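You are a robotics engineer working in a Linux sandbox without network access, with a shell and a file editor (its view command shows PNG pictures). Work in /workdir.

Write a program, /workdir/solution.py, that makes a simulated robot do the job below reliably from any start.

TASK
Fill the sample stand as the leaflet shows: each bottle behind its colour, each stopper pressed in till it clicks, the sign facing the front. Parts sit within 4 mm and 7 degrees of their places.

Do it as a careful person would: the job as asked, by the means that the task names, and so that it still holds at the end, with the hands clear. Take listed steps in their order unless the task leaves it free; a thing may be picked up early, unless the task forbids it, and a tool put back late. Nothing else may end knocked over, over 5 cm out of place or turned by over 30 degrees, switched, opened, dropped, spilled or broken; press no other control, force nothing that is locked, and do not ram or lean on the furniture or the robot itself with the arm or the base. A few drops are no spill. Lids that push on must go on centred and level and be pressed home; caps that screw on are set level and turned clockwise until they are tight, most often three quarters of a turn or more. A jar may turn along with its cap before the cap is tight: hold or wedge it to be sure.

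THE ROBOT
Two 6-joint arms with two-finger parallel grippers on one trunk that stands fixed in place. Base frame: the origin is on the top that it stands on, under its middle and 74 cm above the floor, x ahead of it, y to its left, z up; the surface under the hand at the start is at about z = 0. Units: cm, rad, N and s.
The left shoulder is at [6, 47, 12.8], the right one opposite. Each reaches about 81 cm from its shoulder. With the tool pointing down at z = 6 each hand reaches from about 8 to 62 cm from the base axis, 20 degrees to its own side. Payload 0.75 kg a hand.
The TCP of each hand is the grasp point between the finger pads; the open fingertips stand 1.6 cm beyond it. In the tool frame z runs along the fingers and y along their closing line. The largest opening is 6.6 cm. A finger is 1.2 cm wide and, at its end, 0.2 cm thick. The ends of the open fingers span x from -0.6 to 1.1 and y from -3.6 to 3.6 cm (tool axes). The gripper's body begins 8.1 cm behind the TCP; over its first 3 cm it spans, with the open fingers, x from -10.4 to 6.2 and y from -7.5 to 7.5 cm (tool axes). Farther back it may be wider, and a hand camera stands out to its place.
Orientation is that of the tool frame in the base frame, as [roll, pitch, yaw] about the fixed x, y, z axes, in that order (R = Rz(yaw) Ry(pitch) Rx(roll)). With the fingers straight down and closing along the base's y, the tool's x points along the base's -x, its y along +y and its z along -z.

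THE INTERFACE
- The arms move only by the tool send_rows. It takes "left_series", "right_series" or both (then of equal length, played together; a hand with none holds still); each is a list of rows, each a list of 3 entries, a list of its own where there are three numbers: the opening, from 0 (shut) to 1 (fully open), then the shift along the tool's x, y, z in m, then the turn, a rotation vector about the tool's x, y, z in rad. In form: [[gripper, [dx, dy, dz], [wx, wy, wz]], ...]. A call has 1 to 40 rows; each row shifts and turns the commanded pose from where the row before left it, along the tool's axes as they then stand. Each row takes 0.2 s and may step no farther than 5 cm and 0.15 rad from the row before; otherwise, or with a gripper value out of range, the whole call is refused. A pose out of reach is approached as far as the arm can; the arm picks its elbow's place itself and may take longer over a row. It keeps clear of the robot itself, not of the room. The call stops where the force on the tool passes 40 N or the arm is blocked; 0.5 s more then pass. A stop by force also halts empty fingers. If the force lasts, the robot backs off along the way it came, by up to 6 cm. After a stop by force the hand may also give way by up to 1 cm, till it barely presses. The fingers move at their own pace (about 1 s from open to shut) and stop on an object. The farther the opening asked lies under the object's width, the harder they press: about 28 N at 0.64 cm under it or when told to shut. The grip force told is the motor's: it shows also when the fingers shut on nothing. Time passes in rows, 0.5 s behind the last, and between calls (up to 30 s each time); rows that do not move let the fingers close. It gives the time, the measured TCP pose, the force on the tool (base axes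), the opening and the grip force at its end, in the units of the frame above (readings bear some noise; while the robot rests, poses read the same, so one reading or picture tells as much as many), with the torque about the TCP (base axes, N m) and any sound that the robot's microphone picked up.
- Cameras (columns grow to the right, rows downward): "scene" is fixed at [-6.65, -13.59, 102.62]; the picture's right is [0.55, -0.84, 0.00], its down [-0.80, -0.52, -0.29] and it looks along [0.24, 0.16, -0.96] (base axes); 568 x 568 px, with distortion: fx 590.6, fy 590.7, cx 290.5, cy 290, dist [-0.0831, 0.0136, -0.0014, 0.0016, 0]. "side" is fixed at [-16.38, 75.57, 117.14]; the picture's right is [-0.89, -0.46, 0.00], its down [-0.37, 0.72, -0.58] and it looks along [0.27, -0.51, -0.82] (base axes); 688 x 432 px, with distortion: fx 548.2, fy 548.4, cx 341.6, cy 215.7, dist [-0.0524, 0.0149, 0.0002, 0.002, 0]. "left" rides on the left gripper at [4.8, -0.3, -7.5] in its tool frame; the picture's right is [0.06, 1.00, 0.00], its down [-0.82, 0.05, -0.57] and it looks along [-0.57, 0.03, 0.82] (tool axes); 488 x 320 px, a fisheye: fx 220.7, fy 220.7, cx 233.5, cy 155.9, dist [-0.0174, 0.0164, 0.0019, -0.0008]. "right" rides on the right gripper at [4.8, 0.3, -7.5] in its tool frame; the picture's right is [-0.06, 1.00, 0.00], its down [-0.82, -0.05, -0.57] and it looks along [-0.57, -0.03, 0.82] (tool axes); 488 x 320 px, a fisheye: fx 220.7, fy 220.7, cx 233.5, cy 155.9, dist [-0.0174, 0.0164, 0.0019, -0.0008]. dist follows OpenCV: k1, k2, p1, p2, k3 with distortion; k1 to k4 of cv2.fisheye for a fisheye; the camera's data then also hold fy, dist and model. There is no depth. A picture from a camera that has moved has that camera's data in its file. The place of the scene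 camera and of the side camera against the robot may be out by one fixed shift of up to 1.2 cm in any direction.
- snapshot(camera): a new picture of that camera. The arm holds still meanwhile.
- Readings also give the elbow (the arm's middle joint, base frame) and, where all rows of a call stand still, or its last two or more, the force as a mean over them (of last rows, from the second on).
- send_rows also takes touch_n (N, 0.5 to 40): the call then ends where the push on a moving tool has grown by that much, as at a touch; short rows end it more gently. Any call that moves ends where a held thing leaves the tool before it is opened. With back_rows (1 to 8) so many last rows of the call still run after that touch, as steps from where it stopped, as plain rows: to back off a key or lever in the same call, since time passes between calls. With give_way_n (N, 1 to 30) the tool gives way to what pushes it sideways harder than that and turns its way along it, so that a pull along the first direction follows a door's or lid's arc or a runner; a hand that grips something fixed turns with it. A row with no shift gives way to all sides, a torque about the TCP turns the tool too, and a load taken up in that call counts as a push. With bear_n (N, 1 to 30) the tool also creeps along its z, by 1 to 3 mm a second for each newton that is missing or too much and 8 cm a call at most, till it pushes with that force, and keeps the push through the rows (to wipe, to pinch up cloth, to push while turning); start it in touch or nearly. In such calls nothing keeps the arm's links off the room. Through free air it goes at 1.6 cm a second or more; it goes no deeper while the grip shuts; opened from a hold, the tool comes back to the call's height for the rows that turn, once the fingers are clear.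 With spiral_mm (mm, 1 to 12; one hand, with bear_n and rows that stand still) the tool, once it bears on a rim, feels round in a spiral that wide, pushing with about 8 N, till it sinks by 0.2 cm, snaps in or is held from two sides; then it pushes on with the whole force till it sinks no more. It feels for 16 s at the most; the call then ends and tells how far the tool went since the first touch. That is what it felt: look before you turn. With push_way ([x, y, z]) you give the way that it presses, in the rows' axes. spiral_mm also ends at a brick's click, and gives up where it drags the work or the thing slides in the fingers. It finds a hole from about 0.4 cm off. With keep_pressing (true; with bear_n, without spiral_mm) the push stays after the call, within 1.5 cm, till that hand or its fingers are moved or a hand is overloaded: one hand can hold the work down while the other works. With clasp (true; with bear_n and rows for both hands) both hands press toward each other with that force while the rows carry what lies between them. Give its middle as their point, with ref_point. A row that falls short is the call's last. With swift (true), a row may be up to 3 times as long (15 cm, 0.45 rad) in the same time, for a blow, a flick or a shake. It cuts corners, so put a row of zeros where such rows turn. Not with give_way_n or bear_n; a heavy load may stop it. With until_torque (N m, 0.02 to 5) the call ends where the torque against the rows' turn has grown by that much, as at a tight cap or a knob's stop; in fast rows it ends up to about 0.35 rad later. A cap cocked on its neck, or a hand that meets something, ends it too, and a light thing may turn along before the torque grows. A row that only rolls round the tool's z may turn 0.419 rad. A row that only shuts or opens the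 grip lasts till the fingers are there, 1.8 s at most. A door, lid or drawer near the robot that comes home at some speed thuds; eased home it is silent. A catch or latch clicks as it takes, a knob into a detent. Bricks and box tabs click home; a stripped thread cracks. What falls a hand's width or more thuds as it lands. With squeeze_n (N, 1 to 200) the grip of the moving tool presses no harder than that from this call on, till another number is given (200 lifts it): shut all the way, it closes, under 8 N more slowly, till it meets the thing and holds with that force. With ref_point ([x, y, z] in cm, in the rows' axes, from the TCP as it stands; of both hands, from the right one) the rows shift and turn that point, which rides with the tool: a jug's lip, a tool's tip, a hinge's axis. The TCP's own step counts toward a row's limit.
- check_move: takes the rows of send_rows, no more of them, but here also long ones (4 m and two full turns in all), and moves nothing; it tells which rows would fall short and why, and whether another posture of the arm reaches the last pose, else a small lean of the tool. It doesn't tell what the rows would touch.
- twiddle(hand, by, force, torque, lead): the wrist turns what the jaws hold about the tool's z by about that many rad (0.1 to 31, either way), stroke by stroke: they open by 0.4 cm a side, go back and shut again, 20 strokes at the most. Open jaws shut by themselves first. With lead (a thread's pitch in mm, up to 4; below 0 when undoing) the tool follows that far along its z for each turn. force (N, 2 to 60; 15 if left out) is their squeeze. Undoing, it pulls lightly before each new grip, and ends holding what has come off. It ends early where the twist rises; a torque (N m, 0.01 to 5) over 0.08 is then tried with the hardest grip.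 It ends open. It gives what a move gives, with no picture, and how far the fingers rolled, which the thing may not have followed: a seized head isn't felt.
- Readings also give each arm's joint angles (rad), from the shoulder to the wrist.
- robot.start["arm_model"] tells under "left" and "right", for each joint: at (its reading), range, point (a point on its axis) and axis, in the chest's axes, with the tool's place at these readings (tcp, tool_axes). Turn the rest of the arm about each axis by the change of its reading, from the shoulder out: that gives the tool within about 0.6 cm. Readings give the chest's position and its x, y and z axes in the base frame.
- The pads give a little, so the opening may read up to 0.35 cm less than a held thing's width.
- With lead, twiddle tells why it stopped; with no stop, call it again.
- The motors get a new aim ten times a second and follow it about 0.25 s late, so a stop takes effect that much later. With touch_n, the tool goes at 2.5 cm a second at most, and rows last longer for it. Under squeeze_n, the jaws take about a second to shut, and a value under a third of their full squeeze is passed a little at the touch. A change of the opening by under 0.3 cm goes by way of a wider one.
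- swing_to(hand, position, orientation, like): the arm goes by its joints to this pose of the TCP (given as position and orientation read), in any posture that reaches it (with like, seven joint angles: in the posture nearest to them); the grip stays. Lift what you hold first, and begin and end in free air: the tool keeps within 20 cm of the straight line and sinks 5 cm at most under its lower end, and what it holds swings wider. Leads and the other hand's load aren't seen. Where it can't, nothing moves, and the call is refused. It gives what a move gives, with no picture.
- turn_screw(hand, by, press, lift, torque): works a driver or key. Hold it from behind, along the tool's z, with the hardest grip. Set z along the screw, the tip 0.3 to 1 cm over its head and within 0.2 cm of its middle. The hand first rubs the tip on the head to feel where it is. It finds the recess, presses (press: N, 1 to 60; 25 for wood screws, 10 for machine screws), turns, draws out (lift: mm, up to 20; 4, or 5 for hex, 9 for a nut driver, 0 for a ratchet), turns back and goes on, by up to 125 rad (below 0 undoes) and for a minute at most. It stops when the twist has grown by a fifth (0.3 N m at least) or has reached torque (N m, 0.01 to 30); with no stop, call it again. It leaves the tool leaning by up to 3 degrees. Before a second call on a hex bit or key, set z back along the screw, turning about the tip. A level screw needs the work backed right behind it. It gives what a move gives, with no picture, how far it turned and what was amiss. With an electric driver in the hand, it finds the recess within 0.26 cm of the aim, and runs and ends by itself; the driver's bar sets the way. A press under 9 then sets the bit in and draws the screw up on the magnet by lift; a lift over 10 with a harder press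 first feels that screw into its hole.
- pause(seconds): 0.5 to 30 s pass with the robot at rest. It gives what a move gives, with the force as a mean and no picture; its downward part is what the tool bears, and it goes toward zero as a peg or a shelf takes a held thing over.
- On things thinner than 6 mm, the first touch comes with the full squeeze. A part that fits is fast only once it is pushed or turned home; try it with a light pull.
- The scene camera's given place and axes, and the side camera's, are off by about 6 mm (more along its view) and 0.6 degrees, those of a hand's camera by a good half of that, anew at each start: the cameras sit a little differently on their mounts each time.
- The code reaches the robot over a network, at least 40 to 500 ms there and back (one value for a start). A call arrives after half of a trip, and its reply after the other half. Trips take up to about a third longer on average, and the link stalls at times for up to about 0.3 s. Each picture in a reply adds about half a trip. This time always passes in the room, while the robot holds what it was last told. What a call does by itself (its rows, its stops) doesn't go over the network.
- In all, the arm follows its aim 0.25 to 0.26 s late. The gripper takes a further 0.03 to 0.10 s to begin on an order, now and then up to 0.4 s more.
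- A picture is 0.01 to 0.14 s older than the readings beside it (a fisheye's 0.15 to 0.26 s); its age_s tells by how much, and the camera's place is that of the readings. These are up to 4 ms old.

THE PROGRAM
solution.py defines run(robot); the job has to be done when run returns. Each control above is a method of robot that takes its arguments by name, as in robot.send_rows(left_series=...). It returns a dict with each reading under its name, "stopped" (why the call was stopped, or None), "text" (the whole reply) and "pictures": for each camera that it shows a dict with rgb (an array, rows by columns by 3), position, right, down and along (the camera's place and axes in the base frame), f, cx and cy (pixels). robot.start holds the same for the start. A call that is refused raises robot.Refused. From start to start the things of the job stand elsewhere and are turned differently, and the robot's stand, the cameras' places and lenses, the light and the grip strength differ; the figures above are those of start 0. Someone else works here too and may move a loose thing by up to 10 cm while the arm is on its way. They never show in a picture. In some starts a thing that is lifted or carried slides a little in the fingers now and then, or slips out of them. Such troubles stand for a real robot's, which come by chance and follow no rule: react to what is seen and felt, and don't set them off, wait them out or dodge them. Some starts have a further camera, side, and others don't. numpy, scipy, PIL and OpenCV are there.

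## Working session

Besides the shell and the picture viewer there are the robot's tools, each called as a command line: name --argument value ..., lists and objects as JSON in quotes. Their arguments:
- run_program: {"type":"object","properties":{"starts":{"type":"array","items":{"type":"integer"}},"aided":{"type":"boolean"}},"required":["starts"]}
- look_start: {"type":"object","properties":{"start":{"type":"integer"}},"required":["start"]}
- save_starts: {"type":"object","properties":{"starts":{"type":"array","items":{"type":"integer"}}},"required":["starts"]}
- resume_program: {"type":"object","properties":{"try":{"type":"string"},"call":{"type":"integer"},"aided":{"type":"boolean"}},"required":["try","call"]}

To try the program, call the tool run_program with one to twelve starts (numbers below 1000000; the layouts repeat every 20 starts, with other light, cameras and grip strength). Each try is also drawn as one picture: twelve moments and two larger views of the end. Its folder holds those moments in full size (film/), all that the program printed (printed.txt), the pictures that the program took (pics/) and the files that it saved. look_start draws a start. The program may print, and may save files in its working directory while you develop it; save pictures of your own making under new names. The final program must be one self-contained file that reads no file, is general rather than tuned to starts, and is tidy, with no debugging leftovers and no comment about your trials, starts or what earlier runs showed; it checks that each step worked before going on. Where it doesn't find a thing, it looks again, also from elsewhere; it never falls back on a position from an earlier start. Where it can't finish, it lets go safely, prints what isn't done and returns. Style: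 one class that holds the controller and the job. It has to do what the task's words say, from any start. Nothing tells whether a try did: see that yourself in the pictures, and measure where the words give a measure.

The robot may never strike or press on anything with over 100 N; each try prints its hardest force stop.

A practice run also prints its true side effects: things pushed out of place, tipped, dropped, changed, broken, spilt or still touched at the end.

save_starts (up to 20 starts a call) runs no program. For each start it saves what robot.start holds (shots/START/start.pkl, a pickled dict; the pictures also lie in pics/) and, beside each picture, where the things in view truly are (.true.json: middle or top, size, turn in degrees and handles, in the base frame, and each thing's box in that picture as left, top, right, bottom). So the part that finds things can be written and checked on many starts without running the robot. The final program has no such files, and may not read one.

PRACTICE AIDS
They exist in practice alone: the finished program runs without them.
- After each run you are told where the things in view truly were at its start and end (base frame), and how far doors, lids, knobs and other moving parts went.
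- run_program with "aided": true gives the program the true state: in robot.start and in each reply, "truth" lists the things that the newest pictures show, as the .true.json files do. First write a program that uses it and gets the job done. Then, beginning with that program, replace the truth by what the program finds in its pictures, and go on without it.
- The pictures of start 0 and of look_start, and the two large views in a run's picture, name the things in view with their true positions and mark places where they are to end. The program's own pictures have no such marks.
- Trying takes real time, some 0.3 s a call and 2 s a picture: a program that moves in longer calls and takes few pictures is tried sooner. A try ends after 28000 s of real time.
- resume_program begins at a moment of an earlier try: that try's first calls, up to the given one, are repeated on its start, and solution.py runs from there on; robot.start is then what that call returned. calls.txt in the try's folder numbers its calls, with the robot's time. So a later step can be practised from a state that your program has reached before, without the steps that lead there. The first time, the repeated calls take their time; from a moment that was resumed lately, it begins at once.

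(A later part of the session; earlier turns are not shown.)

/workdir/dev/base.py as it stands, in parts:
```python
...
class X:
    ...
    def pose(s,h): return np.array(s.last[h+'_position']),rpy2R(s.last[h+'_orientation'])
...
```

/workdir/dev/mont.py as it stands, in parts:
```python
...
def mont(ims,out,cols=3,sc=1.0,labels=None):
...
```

run_program --starts '[1,3,5,11,14,18]' --aided true

```text
start 1: the program ran to its end; ended at 181 s after 127 calls; force stops 0; side effects: none; picture: runs/003_start1/film.png
truly, at the start (base frame, cm): sample stand middle [29.7, 1.1, 2.0], turned -96.0 degrees; root bottle middle [38.4, 45.9, 4.1], turned -26.0 degrees; ginger bottle middle [23.7, 48.6, 4.1], turned -9.0 degrees; turmeric bottle middle [28.4, 23.4, 4.1], turned -7.0 degrees; galangal bottle middle [14.6, 34.5, 4.1], turned -17.0 degrees; cinnamon bottle middle [35.0, 26.8, 4.1], turned -34.0 degrees; clove bottle middle [31.6, 35.0, 4.1], turned 45.0 degrees; market sign middle [42.0, -27.0, 7.7], turned -90.0 degrees; cork stopper middle [25.2, -21.5, 2.0], turned -90.0 degrees; cork stopper middle [30.8, -21.5, 2.0], turned -90.0 degrees; cork stopper middle [25.2, -27.0, 2.0], turned -90.0 degrees; cork stopper middle [30.8, -27.0, 2.0], turned -90.0 degrees; cork stopper middle [25.2, -32.5, 2.0], turned -90.0 degrees; cork stopper middle [30.8, -32.5, 2.0], turned -90.0 degrees; stand leaflet middle [51.4, 19.5, 13.3], turned -96.0 degrees
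truly, at the end (base frame, cm): sample stand middle [29.7, 1.1, 2.0], turned -96.0 degrees; root bottle middle [38.4, 45.9, 4.1], turned -26.0 degrees; ginger bottle middle [23.7, 48.6, 4.1], turned -9.0 degrees; turmeric bottle middle [28.4, 23.4, 4.1], turned -7.0 degrees; galangal bottle middle [14.6, 34.5, 4.1], turned -17.0 degrees; cinnamon bottle middle [35.0, 26.8, 4.1], turned -34.0 degrees; clove bottle middle [31.6, 35.0, 4.1], turned 45.0 degrees; market sign middle [42.0, -27.0, 7.7], turned -90.0 degrees; cork stopper middle [25.2, -21.5, 2.0], turned -90.0 degrees; cork stopper middle [30.8, -21.5, 2.0], turned -90.0 degrees; cork stopper middle [25.2, -27.0, 2.0], turned -90.0 degrees; cork stopper middle [30.8, -27.0, 2.0], turned -90.0 degrees; cork stopper middle [25.2, -32.5, 2.0], turned -90.0 degrees; cork stopper middle [30.8, -32.5, 2.0], turned -90.0 degrees
27.99 -0.51 21.06] err [ 0.31  0.07 -1.21] rot [-1.7  0.3 -0.9] F [2.3, 4.9, 0.2] w 6.6 0.0 stop None []
right t 122.4 cmd [29.66  1.65 18.82] err [-0.18  0.16 -0.74] rot [-1.  -0.   0.6] F [2.8, 5.5, 0.6] w 6.6 0.0 stop None []
right t 126.8 cmd [ 28.88 -10.72  18.61] err [-0.31  0.03 -0.65] rot [-1.   0.1  0.5] F [0.8, 1.8, -1.1] w 6.6 0.1 stop None []
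right t 131.4 cmd [28.17 -7.84 22.3 ] err [ 0.06 -0.44  0.12] rot [-0.5 -0.1 -1.2] F [-2.0, -5.2, -2.6] w 6.6 0.0 stop None []
right t 135.2 cmd [29.72 -1.42 16.17] err [ 0.3  -0.4   0.05] rot [-0.2 -0.2 -0.3] F [-3.2, -7.0, -2.5] w 6.6 0.0 stop None []
right t 138.9 cmd [29.04 -5.03 19.67] err [-0.18  0.29 -0.54] rot [-0.8  0.  -0.2] F [2.6, 5.4, 0.6] w 6.6 0.1 stop None []
right t 141.9 cmd [29.94  2.96 17.24] err [ 0.2  -0.26  0.04] rot [-0.8 -0.1 -0.2] F [-3.0, -7.7, -2.7] w 6.6 0.1 stop None []
right t 145.4 cmd [28.78 -8.98 22.09] err [-0.08  0.33 -0.43] rot [-0.6  0.1  0.7] F [2.4, 6.2, 2.0] w 6.6 0.1 stop None []
right t 149.0 cmd [29.4  -3.2  13.26] err [ 0.24 -0.05  0.69] rot [ 0.4 -0.5 -1. ] F [0.0, 0.8, 2.0] w 6.6 0.1 stop None []
right t 151.4 cmd [28.77 -9.95 23.42] err [-0.35 -0.1  -0.69] rot [-1.   0.3  0.1] F [-0.3, -0.3, -2.9] w 6.6 0.1 stop None []
right t 155.2 cmd [30.62 -5.85 16.05] err [-0.22 -0.06  0.14] rot [-0.2 -0.3  0.7] F [-3.4, -5.4, -1.6] w 6.6 0.0 stop None []
right t 158.5 cmd [30.33  1.15 17.67] err [ 0.26 -0.25  0.13] rot [-0.4 -0.3 -0.8] F [-3.4, -8.6, -2.1] w 6.6 0.0 stop None []
right t 161.9 cmd [ 27.65 -10.11  13.61] err [-0.04  0.34 -0.26] rot [-0.6  0.1 -0. ] F [2.1, 5.5, 1.0] w 6.6 0.0 stop None []
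right t 164.4 cmd [29.54  0.73 15.75] err [ 0.3  -0.29  0.19] rot [-0.3 -0.2  0.1] F [-2.3, -7.7, -2.8] w 6.6 0.1 stop None []
right t 166.6 cmd [ 28.52 -10.31  13.72] err [-0.13  0.21 -0.28] rot [-0.5 -0.1  0.4] F [1.6, 4.9, 0.7] w 6.6 0.0 stop None []
right t 169.6 cmd [27.58 -5.45 14.96] err [ 0.22 -0.36  0.16] rot [-0.6 -0.3 -0.7] F [-3.0, -5.6, -2.0] w 6.6 0.1 stop None []
right t 172.9 cmd [31.03 10.08 18.74] err [ 0.16 -0.36  0.01] rot [-0.9 -0.1  0.1] F [-3.5, -7.4, -2.6] w 6.6 0.0 stop None []
right t 174.3 cmd [28.   10.08 25.  ] err [ 0.1  -0.17 -0.39] rot [-0.8 -0.2  0.2] F [-2.3, -7.9, -3.9] w 6.6 0.0 stop None []
right t 177.3 cmd [ 26.  -18.8  28. ] err [ 0.03  0.35 -0.01] rot [-0.2 -0.3  0.5] F [2.8, 4.2, 2.4] w 6.6 0.0 stop None []
right t 180.7 cmd [ 26. -52.  30.] err [-0.42  0.05 -0.51] rot [ 0.9  0.3 -0.2] F [-1.9, 1.4, -2.6] w 6.6 0.1 stop None []

start 3: the program ran to its end; ended at 207 s after 127 calls; force stops 0; side effects: none; picture: runs/003_start3/film.png
truly, at the start (base frame, cm): sample stand middle [30.7, 2.4, 2.0], turned 130.0 degrees; root bottle middle [38.9, 45.1, 4.1], turned -3.0 degrees; ginger bottle middle [26.1, 38.0, 4.1], turned -34.0 degrees; turmeric bottle middle [42.7, 27.5, 4.1], turned 0.0 degrees; galangal bottle middle [33.1, 38.1, 4.1], turned -22.0 degrees; cinnamon bottle middle [31.0, 26.4, 4.1], turned -19.0 degrees; clove bottle middle [40.2, 36.9, 4.1], turned 7.0 degrees; market sign middle [47.0, -32.0, 7.7], turned -90.0 degrees; cork stopper middle [30.2, -26.5, 2.0], turned -90.0 degrees; cork stopper middle [35.8, -26.5, 2.0], turned -90.0 degrees; cork stopper middle [30.2, -32.0, 2.0], turned -90.0 degrees; cork stopper middle [35.8, -32.0, 2.0], turned -90.0 degrees; cork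 stopper middle [30.2, -37.5, 2.0], turned -90.0 degrees; cork stopper middle [35.8, -37.5, 2.0], turned -90.0 degrees; stand leaflet middle [58.7, 14.5, 13.3], turned -96.0 degrees
truly, at the end (base frame, cm): sample stand middle [30.7, 2.4, 2.0], turned 130.0 degrees; root bottle middle [38.9, 45.1, 4.1], turned -3.0 degrees; ginger bottle middle [26.1, 38.0, 4.1], turned -34.0 degrees; turmeric bottle middle [42.7, 27.5, 4.1], turned 0.0 degrees; galangal bottle middle [33.1, 38.1, 4.1], turned -22.0 degrees; cinnamon bottle middle [31.0, 26.4, 4.1], turned -19.0 degrees; clove bottle middle [40.2, 36.9, 4.1], turned 7.0 degrees; market sign middle [47.0, -32.0, 7.7], turned -90.0 degrees; cork stopper middle [30.2, -26.5, 2.0], turned -90.0 degrees; cork stopper middle [35.8, -26.5, 2.0], turned -90.0 degrees; cork stopper middle [30.2, -32.0, 2.0], turned -90.0 degrees; cork stopper middle [35.8, -32.0, 2.0], turned -90.0 degrees; cork stopper middle [30.2, -37.5, 2.0], turned -90.0 degrees; cork stopper middle [35.8, -37.5, 2.0], turned -90.0 degrees
45.0 cmd [33.9  0.6 17.2] err [-0.18  0.23 -0.58] rot [-0.7  0.1  0.4] F [3.3, 5.4, -0.4] w 6.6 0.0 stop None []
right t 147.7 cmd [39.31 -6.59 23.69] err [-0.36  0.07  0.03] rot [ 0.  -0.1 -0. ] F [-4.4, -4.5, -2.0] w 6.6 0.2 stop None []
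right t 150.9 cmd [26.58  7.37 22.96] err [-0.03 -0.13  0.  ] rot [-0.8 -0.6  0.1] F [-1.0, -6.6, -1.8] w 6.6 0.0 stop None []
right t 154.1 cmd [39.47 -6.14 17.09] err [-0.16  0.09 -0.52] rot [-0.7  0.3 -0.3] F [3.1, 5.3, 0.6] w 6.6 0.1 stop None []
right t 157.3 cmd [37.13 -1.67 13.83] err [ 0.24 -0.19  0.25] rot [-0.3 -0.2  0.2] F [-4.0, -5.1, -2.2] w 6.6 0.0 stop None []
right t 161.8 cmd [30.07  4.79 18.82] err [ 0.36  0.03 -0.89] rot [-1.2  0.1 -0.3] F [3.8, 7.2, 0.8] w 6.6 0.1 stop None []
right t 164.6 cmd [38.65 -6.51 19.28] err [-0.09  0.23 -0.44] rot [-0.6  0.1  0.5] F [4.5, 4.7, 0.8] w 6.6 0.0 stop None []
right t 167.8 cmd [38.91 -7.04 16.96] err [-0.   -0.33  0.17] rot [-0.2 -0.3 -0.2] F [-1.6, -2.6, -0.7] w 6.6 0.1 stop None []
right t 170.5 cmd [31.93  1.03 17.24] err [ 0.06 -0.3   0.23] rot [-0.1 -0.2 -0.7] F [-3.0, -6.5, -2.1] w 6.6 0.0 stop None []
right t 173.0 cmd [38.88 -5.31 17.56] err [ 0.07  0.1  -0.62] rot [-0.8  0.3 -0.4] F [4.3, 6.8, 0.3] w 6.6 0.0 stop None []
right t 178.3 cmd [37.39 -5.73 19.85] err [ 0.08 -0.22  0.27] rot [ 0.1 -0.1 -0.6] F [-4.8, -6.2, -2.0] w 6.6 0.1 stop None []
right t 183.1 cmd [28.    5.91 13.26] err [ 0.13 -0.19  0.05] rot [-0.7 -0.4  0.1] F [-1.9, -7.6, -1.2] w 6.6 0.1 stop None []
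right t 186.1 cmd [35.53 -3.34 23.82] err [-0.18  0.19 -1.13] rot [-1.4  0.5  0.3] F [-0.9, 0.3, -1.8] w 6.6 0.0 stop None []
right t 189.7 cmd [32.94 -0.07 13.51] err [ 0.12 -0.25  0.26] rot [-0.2 -0.6 -0.7] F [-5.1, -7.0, -1.9] w 6.6 0.0 stop None []
right t 192.8 cmd [36.48 -2.62 18.74] err [-0.11  0.22 -0.53] rot [-0.8  0.2  0.5] F [3.8, 4.4, 0.6] w 6.6 0.0 stop None []
right t 195.2 cmd [32.8   0.04 18.48] err [ 0.08 -0.36  0.22] rot [-0.1 -0.3 -0.5] F [-3.5, -6.2, -2.9] w 6.6 0.0 stop None []
right t 197.7 cmd [28.61  5.94 15.24] err [ 0.14  0.02 -0.72] rot [-1.3  0.  -0.6] F [2.5, 6.0, 0.2] w 6.6 0.1 stop None []
right t 199.7 cmd [28.    5.94 25.  ] err [ 0.17 -0.08 -1.  ] rot [-1.4 -0.2 -0.2] F [-0.2, -2.0, -2.3] w 6.6 0.0 stop None []
right t 203.1 cmd [ 26.  -18.8  28. ] err [-0.06  0.18 -0.08] rot [ 0.1 -0.5  0.6] F [2.1, 4.3, 1.4] w 6.6 0.0 stop None []
right t 206.7 cmd [ 26. -52.  30.] err [-0.5   0.05 -0.32] rot [ 1.2 -0.1 -0.1] F [-1.5, 0.5, -2.1] w 6.6 0.0 stop None []

start 5: the program ran to its end; ended at 166 s after 127 calls; force stops 0; side effects: none; picture: runs/003_start5/film.png
truly, at the start (base frame, cm): sample stand middle [28.6, 6.7, 2.0], turned -4.0 degrees; root bottle middle [40.0, 55.5, 4.1], turned 34.0 degrees; ginger bottle middle [28.9, 53.3, 4.1], turned -16.0 degrees; turmeric bottle middle [36.9, 28.5, 4.1], turned -28.0 degrees; galangal bottle middle [20.3, 41.3, 4.1], turned 31.0 degrees; cinnamon bottle middle [19.7, 28.6, 4.1], turned -6.0 degrees; clove bottle middle [52.5, 36.3, 4.1], turned 13.0 degrees; market sign middle [47.0, -22.0, 7.7], turned -90.0 degrees; cork stopper middle [30.2, -16.5, 2.0], turned -90.0 degrees; cork stopper middle [35.8, -16.5, 2.0], turned -90.0 degrees; cork stopper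 middle [30.2, -22.0, 2.0], turned -90.0 degrees; cork stopper middle [35.8, -22.0, 2.0], turned -90.0 degrees; cork stopper middle [30.2, -27.5, 2.0], turned -90.0 degrees; cork stopper middle [35.8, -27.5, 2.0], turned -90.0 degrees; stand leaflet middle [64.6, 5.5, 13.3], turned -86.0 degrees
truly, at the end (base frame, cm): sample stand middle [28.6, 6.7, 2.0], turned -4.0 degrees; root bottle middle [40.0, 55.5, 4.1], turned 34.0 degrees; ginger bottle middle [28.9, 53.3, 4.1], turned -16.0 degrees; turmeric bottle middle [36.9, 28.5, 4.1], turned -28.0 degrees; galangal bottle middle [20.3, 41.3, 4.1], turned 31.0 degrees; cinnamon bottle middle [19.7, 28.6, 4.1], turned -6.0 degrees; clove bottle middle [52.5, 36.3, 4.1], turned 13.0 degrees; market sign middle [47.0, -22.0, 7.7], turned -90.0 degrees; cork stopper middle [30.2, -16.5, 2.0], turned -90.0 degrees; cork stopper middle [35.8, -16.5, 2.0], turned -90.0 degrees; cork stopper middle [30.2, -22.0, 2.0], turned -90.0 degrees; cork stopper middle [35.8, -22.0, 2.0], turned -90.0 degrees; cork stopper middle [30.2, -27.5, 2.0], turned -90.0 degrees; cork stopper middle [35.8, -27.5, 2.0], turned -90.0 degrees
 err [-0.47 -0.02  0.34] rot [-0.3 -0.3  0.2] F [-3.8, -6.8, -2.0] w 6.58 0.1 stop None []
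right t 123.1 cmd [16.48  7.96 19.28] err [ 0.07  0.03 -0.74] rot [-0.9 -0.5  0.3] F [1.9, 7.4, 1.1] w 6.58 0.0 stop None []
right t 126.1 cmd [33.18  6.5  13.26] err [-0.22  0.01  0.26] rot [-0.3 -0.2  0.5] F [-4.7, -9.1, -1.3] w 6.58 0.0 stop None []
right t 128.6 cmd [21.07  8.45 18.74] err [ 0.42  0.01 -0.84] rot [-1.1 -0.5 -0.7] F [2.8, 7.1, 0.5] w 6.58 0.1 stop None []
right t 130.2 cmd [25.41  7.03 18.48] err [-0.23 -0.    0.22] rot [-0.4 -0.4 -0.2] F [-3.2, -7.7, -2.8] w 6.58 0.0 stop None []
right t 132.1 cmd [32.2   7.36 15.24] err [-0.03  0.2  -0.96] rot [-1.3  0.2 -0. ] F [3.6, 6.5, 0.1] w 6.58 0.0 stop None []
right t 134.7 cmd [33.    7.31 18.24] err [ 0.21 -0.27  0.29] rot [-0.4 -0.1  0. ] F [-1.2, -3.7, -0.6] w 6.58 0.1 stop None []
right t 137.4 cmd [21.44  8.11 17.41] err [ 0.46 -0.1  -0.76] rot [-1.2 -0.1 -0.4] F [2.0, 6.2, 0.7] w 6.58 0.2 stop None []
right t 139.8 cmd [16.85  9.38 20.99] err [-0.16 -0.1   0.08] rot [-0.4 -0.6  0.3] F [-2.6, -7.4, -2.7] w 6.58 0.0 stop None []
right t 143.5 cmd [31.26  7.39 20.88] err [-0.28 -0.16  0.07] rot [-0.6 -0.3  0.3] F [-3.4, -8.0, -1.9] w 6.58 0.0 stop None []
right t 145.9 cmd [25.    6.96 23.19] err [-0.29  0.19 -1.09] rot [-1.6  0.1  0.2] F [1.1, 2.3, -0.5] w 6.58 0.0 stop None []
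right t 147.8 cmd [20.96  9.87 16.17] err [ 0.51 -0.56  0.2 ] rot [-0.4 -0.8  0.1] F [-2.4, -9.1, -2.2] w 6.58 0.1 stop None []
right t 150.2 cmd [28.3   7.74 14.85] err [-0.28  0.23 -0.96] rot [-1.3 -0.2  0.6] F [2.5, 9.7, 0.5] w 6.58 0.1 stop None []
right t 152.7 cmd [24.43  8.87 22.77] err [-0.35  0.19 -1.42] rot [-1.8 -0.2  0.1] F [-0.4, 0.3, -2.0] w 6.58 0.1 stop None []
RESYNC
right t 154.3 cmd [30.53  7.15 18.52] err [ 0.27 -0.3   1.53] rot [1.4 0.  0. ] F [-2.9, -4.7, -1.6] w 6.58 0.2 stop None []
RESYNC
right t 156.6 cmd [17.71  9.54 14.95] err [ 0.1   0.28 -0.3 ] rot [-0.4 -0.4  0.1] F [1.6, 5.6, 1.5] w 6.58 0.2 stop None []
right t 158.2 cmd [23.48  7.62 16.92] err [-0.2   0.34 -1.12] rot [-0.5  0.1  0.8] F [2.7, 6.8, 0.1] w 6.58 0.1 stop None []
right t 159.8 cmd [23.48  7.62 25.  ] err [-0.21  0.15 -1.1 ] rot [-0.9  0.1  0.8] F [-1.1, -2.6, -2.6] w 6.58 0.2 stop None []
right t 163.0 cmd [ 26.  -18.8  28. ] err [-0.06  0.62 -0.2 ] rot [ 0.7 -0.2  0.7] F [2.3, 2.9, 2.3] w 6.58 0.1 stop None []
right t 166.4 cmd [ 26. -52.  30.] err [-0.34 -0.06 -1.03] rot [1.9 0.  0. ] F [-1.2, 0.7, -2.0] w 6.58 0.0 stop None []

start 11: the program ran to its end; ended at 180 s after 127 calls; force stops 0; side effects: none; picture: runs/003_start11/film.png
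truly, at the start (base frame, cm): sample stand middle [30.1, 2.7, 2.0], turned -147.0 degrees; root bottle middle [52.4, 32.6, 4.1], turned -4.0 degrees; ginger bottle middle [21.1, 39.8, 4.1], turned 14.0 degrees; turmeric bottle middle [42.1, 25.7, 4.1], turned 66.0 degrees; galangal bottle middle [32.5, 33.7, 4.1], turned 57.0 degrees; cinnamon bottle middle [34.7, 24.7, 4.1], turned -130.0 degrees; clove bottle middle [46.4, 32.4, 4.1], turned 23.0 degrees; market sign middle [47.0, -32.0, 7.7], turned -90.0 degrees; cork stopper middle [30.2, -26.5, 2.0], turned -90.0 degrees; cork stopper middle [35.8, -26.5, 2.0], turned -90.0 degrees; cork stopper middle [30.2, -32.0, 2.0], turned -90.0 degrees; cork stopper middle [35.8, -32.0, 2.0], turned -90.0 degrees; cork stopper middle [30.2, -37.5, 2.0], turned -90.0 degrees; cork stopper middle [35.8, -37.5, 2.0], turned -90.0 degrees; stand leaflet middle [60.5, 0.0, 13.3], turned -90.0 degrees
truly, at the end (base frame, cm): sample stand middle [30.1, 2.7, 2.0], turned -147.0 degrees; root bottle middle [52.4, 32.6, 4.1], turned -4.0 degrees; ginger bottle middle [21.1, 39.8, 4.1], turned 14.0 degrees; turmeric bottle middle [42.1, 25.7, 4.1], turned 66.0 degrees; galangal bottle middle [32.5, 33.7, 4.1], turned 57.0 degrees; cinnamon bottle middle [34.7, 24.7, 4.1], turned -130.0 degrees; clove bottle middle [46.4, 32.4, 4.1], turned 23.0 degrees; market sign middle [47.0, -32.0, 7.7], turned -90.0 degrees; cork stopper middle [30.2, -26.5, 2.0], turned -90.0 degrees; cork stopper middle [35.8, -26.5, 2.0], turned -90.0 degrees; cork stopper middle [30.2, -32.0, 2.0], turned -90.0 degrees; cork stopper middle [35.8, -32.0, 2.0], turned -90.0 degrees; cork stopper middle [30.2, -37.5, 2.0], turned -90.0 degrees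; cork stopper middle [35.8, -37.5, 2.0], turned -90.0 degrees
2 ] err [-0.34 -0.17 -0.13] rot [-0.7  0.1 -0.3] F [-2.8, -6.3, -1.7] w 6.61 0.0 stop None []
right t 121.8 cmd [24.72 -0.79 22.96] err [ 0.16  0.23 -0.56] rot [-0.9  0.2  0.1] F [1.2, 4.4, 1.3] w 6.61 0.0 stop None []
right t 124.3 cmd [29.26  3.72 18.82] err [-0.27 -0.24 -0.21] rot [-0.3 -0.  -0. ] F [-3.5, -4.7, -1.8] w 6.61 0.1 stop None []
right t 128.5 cmd [20.67 -3.73 18.61] err [ 0.2  -0.3  -0.06] rot [-0.3 -0.5  0.3] F [-2.1, -5.6, -2.2] w 6.61 0.1 stop None []
right t 133.1 cmd [19.25 -1.08 22.3 ] err [ 0.09 -0.19  0.  ] rot [-0.5 -0.4 -0.7] F [-1.5, -5.4, -1.9] w 6.61 0.2 stop None []
right t 137.1 cmd [28.21  1.36 16.17] err [-0.33 -0.04  0.04] rot [-0.7 -0.3  0.5] F [-4.3, -7.6, -3.2] w 6.61 0.0 stop None []
right t 140.8 cmd [24.83 -0.61 19.67] err [ 0.2   0.16 -0.74] rot [-0.9  0.  -0.5] F [4.3, 8.7, 2.1] w 6.61 0.1 stop None []
right t 144.2 cmd [31.69  3.73 17.24] err [-0.3  -0.14 -0.1 ] rot [-0.9  0.   0.4] F [-3.9, -7.7, -1.8] w 6.61 0.0 stop None []
right t 147.7 cmd [21.87 -2.85 22.09] err [ 0.15  0.21 -0.56] rot [-0.7 -0.2  0.1] F [2.2, 7.0, 1.5] w 6.61 0.1 stop None []
right t 151.0 cmd [26.54  0.4  13.26] err [-0.23  0.21  0.35] rot [ 0.2 -0.2 -0.1] F [0.9, 1.8, 1.9] w 6.61 0.0 stop None []
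right t 153.6 cmd [20.06 -2.87 23.42] err [ 0.04 -0.14 -0.99] rot [-1.3  0.2 -0.4] F [-0.7, 0.8, -2.0] w 6.61 0.1 stop None []
right t 157.6 cmd [26.18 -1.07 16.05] err [-0.26 -0.1   0.01] rot [-0.2 -0.4  0.4] F [-3.0, -7.3, -3.5] w 6.61 0.1 stop None []
right t 161.8 cmd [28.75  3.04 15.75] err [-0.23  0.06  0.01] rot [-0.4 -0.2 -0.2] F [-3.6, -8.6, -3.1] w 6.61 0.1 stop None []
right t 163.9 cmd [20.35 -3.47 13.72] err [ 0.21  0.06 -0.58] rot [-0.9  0.   0.1] F [2.2, 6.6, 0.6] w 6.61 0.1 stop None []
right t 166.9 cmd [37.34  8.07 18.74] err [-0.26  0.13 -0.18] rot [-0.6  0.1  0.5] F [-4.7, -8.2, -2.4] w 6.61 0.1 stop None []
right t 169.7 cmd [22.39 -2.46 14.92] err [ 0.04  0.17 -0.69] rot [-0.9 -0.2 -0. ] F [2.8, 6.0, 0.2] w 6.61 0.1 stop None []
right t 172.2 cmd [32.83  4.55 18.48] err [-0.42 -0.06 -0.1 ] rot [-0.7 -0.1  0.1] F [-5.3, -7.9, -2.8] w 6.61 0.0 stop None []
right t 173.8 cmd [28.    4.55 25.  ] err [-0.14 -0.04 -0.07] rot [-0.6 -0.2  0.3] F [-3.7, -7.6, -4.3] w 6.61 0.0 stop None []
right t 176.6 cmd [ 26.  -18.8  28. ] err [ 0.02  0.29 -0.19] rot [ 0.2 -0.2  0.5] F [2.6, 4.0, 1.9] w 6.61 0.0 stop None []
right t 180.0 cmd [ 26. -52.  30.] err [-0.46 -0.06 -0.56] rot [ 1.3  0.3 -0.1] F [-2.7, 2.0, -3.9] w 6.61 0.0 stop None []

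start 14: the program ran to its end; ended at 214 s after 127 calls; force stops 0; side effects: none; picture: runs/003_start14/film.png
truly, at the start (base frame, cm): sample stand middle [35.1, 9.6, 2.0], turned -105.0 degrees; root bottle middle [38.5, 56.1, 4.1], turned -3.0 degrees; ginger bottle middle [27.6, 51.5, 4.1], turned 22.0 degrees; turmeric bottle middle [37.9, 35.3, 4.1], turned -36.0 degrees; galangal bottle middle [35.1, 47.0, 4.1], turned -29.0 degrees; cinnamon bottle middle [25.4, 32.2, 4.1], turned -68.0 degrees; clove bottle middle [46.6, 46.0, 4.1], turned 90.0 degrees; market sign middle [47.0, -22.0, 7.7], turned -90.0 degrees; cork stopper middle [30.2, -16.5, 2.0], turned -90.0 degrees; cork stopper middle [35.8, -16.5, 2.0], turned -90.0 degrees; cork stopper middle [30.2, -22.0, 2.0], turned -90.0 degrees; cork stopper middle [35.8, -22.0, 2.0], turned -90.0 degrees; cork stopper middle [30.2, -27.5, 2.0], turned -90.0 degrees; cork stopper middle [35.8, -27.5, 2.0], turned -90.0 degrees; stand leaflet middle [61.2, 21.8, 13.3], turned -86.0 degrees
truly, at the end (base frame, cm): sample stand middle [35.1, 9.6, 2.0], turned -105.0 degrees; root bottle middle [38.5, 56.1, 4.1], turned -3.0 degrees; ginger bottle middle [27.6, 51.5, 4.1], turned 22.0 degrees; turmeric bottle middle [37.9, 35.3, 4.1], turned -36.0 degrees; galangal bottle middle [35.1, 47.0, 4.1], turned -29.0 degrees; cinnamon bottle middle [25.4, 32.2, 4.1], turned -68.0 degrees; clove bottle middle [46.6, 46.0, 4.1], turned 90.0 degrees; market sign middle [47.0, -22.0, 7.7], turned -90.0 degrees; cork stopper middle [30.2, -16.5, 2.0], turned -90.0 degrees; cork stopper middle [35.8, -16.5, 2.0], turned -90.0 degrees; cork stopper middle [30.2, -22.0, 2.0], turned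 -90.0 degrees; cork stopper middle [35.8, -22.0, 2.0], turned -90.0 degrees; cork stopper middle [30.2, -27.5, 2.0], turned -90.0 degrees; cork stopper middle [35.8, -27.5, 2.0], turned -90.0 degrees
13.26] err [ 0.17 -0.1   0.59] rot [ 0.3 -0.1 -0.5] F [-0.6, -2.6, -0.1] w 6.56 0.1 stop None []
right t 151.9 cmd [32.27 -1.1  23.42] err [-0.26  0.14 -0.93] rot [-1.2  0.6  0.1] F [1.6, 2.5, -0.7] w 6.56 0.1 stop None []
right t 155.8 cmd [31.15 -1.29 13.61] err [ 0.26 -0.01  0.75] rot [ 0.7 -0.6 -0.6] F [0.7, 0.2, 2.0] w 6.56 0.1 stop None []
right t 159.5 cmd [32.12 -1.47 13.72] err [-0.34 -0.03  0.31] rot [-0.1  0.1  0.9] F [-3.9, -6.2, -2.1] w 6.56 0.1 stop None []
right t 163.1 cmd [33.71 -0.33 14.92] err [-0.32  0.05  0.31] rot [-0.1  0.   0.6] F [-5.0, -8.1, -2.7] w 6.56 0.1 stop None []
right t 167.0 cmd [34.41  7.17 15.24] err [-0.4   0.22 -0.93] rot [-1.   0.4  0.2] F [4.9, 8.0, 0.8] w 6.56 0.2 stop None []
right t 170.3 cmd [32.71 -1.89 18.25] err [ 0.16  0.03 -0.44] rot [-0.9  0.2 -0.1] F [2.1, 4.8, 0.0] w 6.56 0.0 stop None []
right t 173.0 cmd [35.81  7.49 18.24] err [ 0.18 -0.17  0.14] rot [-0.4  0.1 -0.5] F [-3.7, -10.0, -2.9] w 6.56 0.1 stop None []
right t 177.1 cmd [31.91  0.14 16.07] err [-0.43 -0.02  0.22] rot [-0.2 -0.1  0.2] F [-4.4, -8.4, -3.1] w 6.56 0.1 stop None []
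right t 182.3 cmd [32.02 -2.33 19.75] err [-0.17  0.29 -0.86] rot [-0.9  0.2  0.8] F [3.5, 5.5, 0.4] w 6.56 0.1 stop None []
right t 185.5 cmd [33.93 -0.27 21.71] err [ 0.25  0.06 -0.79] rot [-0.7  0.4 -0.5] F [3.8, 6.9, 1.8] w 6.56 0.1 stop None []
right t 189.7 cmd [31.41  0.23 13.47] err [-0.19 -0.01  0.41] rot [-0.1 -0.1  0.1] F [-2.8, -5.0, -0.5] w 6.56 0.0 stop None []
right t 192.5 cmd [32.52  0.5  20.43] err [-0.03  0.19 -0.59] rot [-0.6  0.1  0.8] F [3.6, 6.1, 1.4] w 6.56 0.0 stop None []
right t 195.2 cmd [34.62  8.31 18.52] err [ 0.18 -0.32  0.02] rot [-0.5  0.2 -0.2] F [-4.7, -8.2, -2.8] w 6.56 0.1 stop None []
right t 198.1 cmd [31.88 -1.69 22.84] err [-0.21  0.4  -0.68] rot [-0.2  0.1  0.6] F [4.1, 6.5, 2.1] w 6.56 0.0 stop None []
right t 201.2 cmd [32.16 -2.22 18.47] err [ 0.22 -0.1  -0.57] rot [-0.4  0.5  0.4] F [4.2, 6.2, 2.4] w 6.56 0.1 stop None []
right t 203.9 cmd [33.15  2.52 15.4 ] err [-0.33 -0.18  0.09] rot [0.  0.1 0.1] F [-3.6, -5.4, -1.1] w 6.56 0.0 stop None []
right t 206.4 cmd [28.    2.52 25.  ] err [-0.01  0.07 -1.31] rot [-1.4  0.3  0.2] F [0.3, -1.1, -2.8] w 6.56 0.0 stop None []
RESYNC
right t 209.7 cmd [ 26.  -18.8  28. ] err [-0.1   0.14  0.63] rot [ 1.4 -0.5  0.6] F [2.2, 3.8, 1.9] w 6.56 0.0 stop None []
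right t 213.4 cmd [ 26. -52.  30.] err [-0.43 -0.22 -0.77] rot [ 2.8 -0.1 -0.1] F [-1.4, 1.9, -3.3] w 6.56 0.1 stop None []

start 18: the program ran to its end; ended at 244 s after 127 calls; force stops 0; side effects: none; picture: runs/003_start18/film.png
truly, at the start (base frame, cm): sample stand middle [26.0, 8.4, 2.0], turned 89.0 degrees; root bottle middle [41.9, 34.2, 4.1], turned 24.0 degrees; ginger bottle middle [25.1, 45.5, 4.1], turned -30.0 degrees; turmeric bottle middle [32.1, 29.1, 4.1], turned -36.0 degrees; galangal bottle middle [18.3, 36.3, 4.1], turned -5.0 degrees; cinnamon bottle middle [38.4, 24.7, 4.1], turned 41.0 degrees; clove bottle middle [34.8, 39.3, 4.1], turned 12.0 degrees; market sign middle [42.0, -27.0, 7.7], turned -90.0 degrees; cork stopper middle [25.2, -21.5, 2.0], turned -90.0 degrees; cork stopper middle [30.8, -21.5, 2.0], turned -90.0 degrees; cork stopper middle [25.2, -27.0, 2.0], turned -90.0 degrees; cork stopper middle [30.8, -27.0, 2.0], turned -90.0 degrees; cork stopper middle [25.2, -32.5, 2.0], turned -90.0 degrees; cork stopper middle [30.8, -32.5, 2.0], turned -90.0 degrees; stand leaflet middle [60.1, 8.6, 13.3], turned -85.0 degrees
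truly, at the end (base frame, cm): sample stand middle [26.0, 8.4, 2.0], turned 89.0 degrees; root bottle middle [41.9, 34.2, 4.1], turned 24.0 degrees; ginger bottle middle [25.1, 45.5, 4.1], turned -30.0 degrees; turmeric bottle middle [32.1, 29.1, 4.1], turned -36.0 degrees; galangal bottle middle [18.3, 36.3, 4.1], turned -5.0 degrees; cinnamon bottle middle [38.4, 24.7, 4.1], turned 41.0 degrees; clove bottle middle [34.8, 39.3, 4.1], turned 12.0 degrees; market sign middle [42.0, -27.0, 7.7], turned -90.0 degrees; cork stopper middle [25.2, -21.5, 2.0], turned -90.0 degrees; cork stopper middle [30.8, -21.5, 2.0], turned -90.0 degrees; cork stopper middle [25.2, -27.0, 2.0], turned -90.0 degrees; cork stopper middle [30.8, -27.0, 2.0], turned -90.0 degrees; cork stopper middle [25.2, -32.5, 2.0], turned -90.0 degrees; cork stopper middle [30.8, -32.5, 2.0], turned -90.0 degrees
.2 ] err [ 0.07 -0.1  -0.93] rot [-0.8 -0.2  0. ] F [2.4, 6.5, 0.8] w 6.55 0.0 stop None []
right t 173.2 cmd [26.13 -3.42 23.69] err [-0.3  -0.06 -0.97] rot [-1.2  0.3  0.1] F [0.3, 1.7, -2.1] w 6.55 0.1 stop None []
right t 178.8 cmd [23.36  3.37 15.88] err [ 0.14 -0.31  0.16] rot [-0.2 -0.6 -0.7] F [-2.7, -8.8, -2.9] w 6.55 0.0 stop None []
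right t 184.4 cmd [26.39 -2.83 17.09] err [ 0.16 -0.18 -0.44] rot [-0.6 -0.3 -0.1] F [2.8, 5.0, -0.1] w 6.55 0.0 stop None []
right t 187.7 cmd [26.24  1.06 17.27] err [ 0.06 -0.36  0.18] rot [-0.  -0.3 -0.7] F [-2.8, -8.0, -3.5] w 6.55 0.1 stop None []
right t 191.8 cmd [28.71  3.55 13.83] err [-0.26 -0.13  0.13] rot [-0.4 -0.2  0.2] F [-4.3, -9.6, -3.2] w 6.55 0.1 stop None []
right t 196.6 cmd [25.89 11.02 18.82] err [-0.29 -0.26 -0.89] rot [-1.2 -0.2 -0.1] F [-0.8, -2.1, -1.0] w 6.55 0.0 stop None []
right t 199.9 cmd [25.85 -3.31 19.28] err [-0.04  0.05 -0.26] rot [-0.7 -0.2  0.4] F [2.6, 4.1, 0.3] w 6.55 0.1 stop None []
right t 203.7 cmd [25.99 -3.88 16.96] err [-0.06 -0.56  0.15] rot [ 0.1 -0.3 -0.2] F [-0.7, -4.8, -1.2] w 6.55 0.0 stop None []
right t 206.8 cmd [26.01  6.6  17.24] err [-0.34 -0.12  0.18] rot [-0.1 -0.2 -0.3] F [-3.2, -9.5, -2.2] w 6.55 0.0 stop None []
right t 209.8 cmd [26.82 -1.59 17.56] err [-0.2   0.04 -0.58] rot [-0.8  0.1 -0.6] F [2.4, 6.6, 1.0] w 6.55 0.0 stop None []
right t 212.6 cmd [26.91 -0.51 22.62] err [-0.3  -0.26  0.29] rot [-0.1 -0.5  0.1] F [-2.6, -6.3, -2.8] w 6.55 0.2 stop None []
right t 215.7 cmd [27.2  -0.84 19.95] err [ 0.15 -0.12 -0.42] rot [-0.8  0.1 -0.6] F [2.8, 5.9, 1.7] w 6.55 0.0 stop None []
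right t 221.1 cmd [23.91 -1.76 21.65] err [-0.01 -0.45  0.25] rot [ 0.  -0.3 -0.9] F [-1.9, -6.9, -3.0] w 6.55 0.1 stop None []
right t 226.2 cmd [25.88  0.9  23.82] err [-0.05 -0.34  0.14] rot [-0.2 -0.2 -0.4] F [0.3, -3.7, -0.7] w 6.55 0.0 stop None []
right t 230.4 cmd [25.9   5.11 13.51] err [-0.17 -0.14  0.19] rot [-0.1 -0.3 -0.3] F [-3.8, -9.8, -2.8] w 6.55 0.1 stop None []
right t 235.1 cmd [28.13 -1.86 19.34] err [-0.17  0.17 -0.52] rot [-0.7 -0.1  0.3] F [3.3, 8.5, 1.9] w 6.55 0.0 stop None []
right t 237.6 cmd [28.   -1.86 25.  ] err [-0.26 -0.27  0.19] rot [-0.3 -0.3  0.2] F [-4.2, -8.0, -4.0] w 6.55 0.0 stop None []
right t 240.0 cmd [ 26.  -18.8  28. ] err [-0.18 -0.02 -0.04] rot [-0.2 -0.2  0.3] F [2.4, 3.4, 2.8] w 6.55 0.1 stop None []
right t 243.8 cmd [ 26. -52.  30.] err [-0.7  -0.08 -0.65] rot [ 1.4  0.1 -0.6] F [-1.8, 0.3, -2.9] w 6.55 0.1 stop None []
```

```bash
cd /workdir; cat > dev/vis.py <<'EOF'
import numpy as np,cv2,pickle,json,glob
from scipy.spatial.transform import Rotation as Rot
from scipy.optimize import least_squares
np.set_printoptions(precision=3,suppress=True,linewidth=170)
def campose(pic): return np.array(pic['position'],float),Rot.from_matrix(np.c_[pic['right'],pic['down'],pic['along']]).as_matrix()
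def project(pic,pose,P):
    c=(np.asarray(P,float)-pose[0])@pose[1];k=pic['dist']
    if pic['model']=='fisheye':
        r=np.hypot(c[...,0],c[...,1])+1e-9;t=np.arctan2(r,c[...,2]);t2=np.minimum(t,1.5)**2
        s=t*(1+t2*(k[0]+t2*(k[1]+t2*(k[2]+t2*k[3]))))/r;x,y=c[...,0]*s,c[...,1]*s
    else:
        z=np.maximum(c[...,2],1e-3);a,b=c[...,0]/z,c[...,1]/z;r2=np.minimum(a*a+b*b,1.5);s=1+r2*(k[0]+r2*(k[1]+r2*k[4]))
        x=a*s+2*k[2]*a*b+k[3]*(r2+2*a*a);y=b*s+k[2]*(r2+2*b*b)+2*k[3]*a*b
    return np.stack([pic['f']*x+pic['cx'],pic['fy']*y+pic['cy']],-1)
def rays(pic,pose,uv):
    uv=np.asarray(uv,float);x=(uv[...,0]-pic['cx'])/pic['f'];y=(uv[...,1]-pic['cy'])/pic['fy'];k=pic['dist']
    if pic['model']=='fisheye':
        r=np.hypot(x,y)+1e-9;t=r
        for _ in range(6): t2=t*t;t=r/(1+t2*(k[0]+t2*(k[1]+t2*(k[2]+t2*k[3]))))
        d=np.stack([x/r*np.sin(t),y/r*np.sin(t),np.cos(t)],-1)
    else:
        a,b=x,y
        for _ in range(6):
            r2=a*a+b*b;s=1+r2*(k[0]+r2*(k[1]+r2*k[4]));a,b=(x-2*k[2]*a*b-k[3]*(r2+2*a*a))/s,(y-k[2]*(r2+2*b*b)-2*k[3]*a*b)/s
        d=np.stack([a,b,np.ones_like(a)],-1);d/=np.linalg.norm(d,axis=-1,keepdims=True)
    return d@pose[1].T
def onplane(pic,pose,uv,z):
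    d=rays(pic,pose,uv);return pose[0]+d*((z-pose[0][2])/d[...,2])[...,None]
def sample(img,uv):
    sh=uv.shape[:-1];m=uv.reshape(-1,sh[-1],2).astype(np.float32)
    return cv2.remap(img,m[...,0],m[...,1],cv2.INTER_LINEAR).reshape(sh+img.shape[2:])
def Rz(a): return Rot.from_rotvec([0,0,a]).as_matrix()
def truth(s):
    T={}
    for f in glob.glob(f'/workdir/shots/{s%20}/pics/*.true.json'):
        for t in json.load(open(f))['things']: T[t['name'] if 'cork' not in t['name'] else ('cork',)+tuple(t['centre'])]=t
    return T
def load(run): return pickle.load(open(f'/workdir/runs/{run}/log.pkl','rb'))
def bgr(a): return np.ascontiguousarray(np.clip(a,0,255).astype(np.uint8)[...,::-1])
EOF
cat > dev/t1.py <<'EOF'
import sys; sys.path.insert(0,'/workdir/dev')
from vis import *; from mont import mont
ims=[];lab=[]
for s in (3,11,18):
    L=load(f'003_start{s}')
    for i in (10,14,40,45):
        ims.append(bgr(L[i]['pic']['rgb']));lab.append(f'{s} {i}')
mont(ims,'v/a.png',4,1.0,lab)
EOF
python3 dev/t1.py
```

```text
(no output)
```

View /workdir/v/a.png

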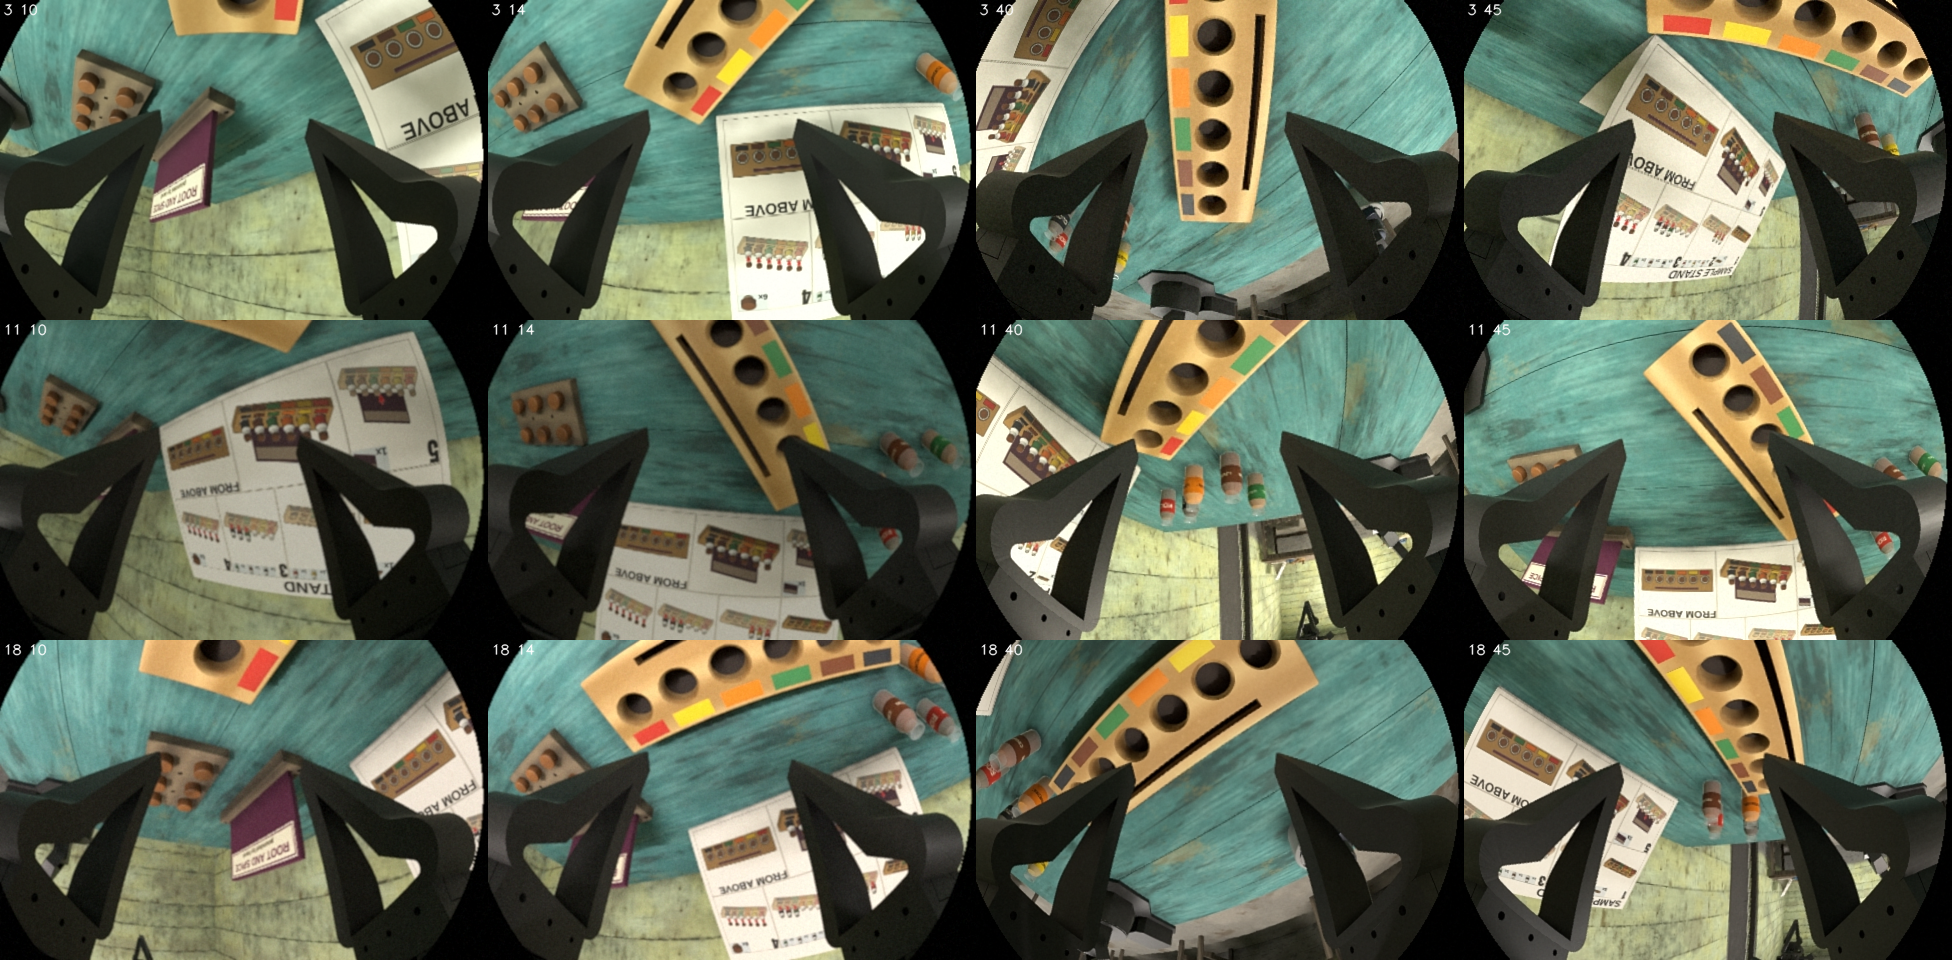

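```bash
cd /workdir; cat > dev/t1.py <<'EOF'
import sys; sys.path.insert(0,'/workdir/dev')
from vis import *; from mont import mont
ims=[]
X,Y=np.meshgrid(np.arange(-19,19,0.05),-np.arange(-7,7,0.05))
for s,i in ((3,0),(11,0),(3,40),(18,14)):
    L=load(f'003_start{s}');pic=L[i]['pic'];t=truth(s)['sample stand']
    P=np.stack([X,Y,0*X+2],-1)@Rz(np.radians(t['yaw'])).T+t['centre']
    im=bgr(sample(pic['rgb'],project(pic,campose(pic),P)))
    for x in range(-18,19): cv2.line(im,(380+20*x,0),(380+20*x,6 if x%5 else 14),(255,255,255))
    for y in range(-6,7): cv2.line(im,(0,140+20*y),(6 if y%5 else 14,140+20*y),(255,255,255))
    cv2.rectangle(im,(380-330,140-104),(380+330,140+104),(255,0,255))
    ims.append(im)
mont(ims,'v/a.png',2,1.0)
EOF
python3 dev/t1.py
```

```text
(no output)
```

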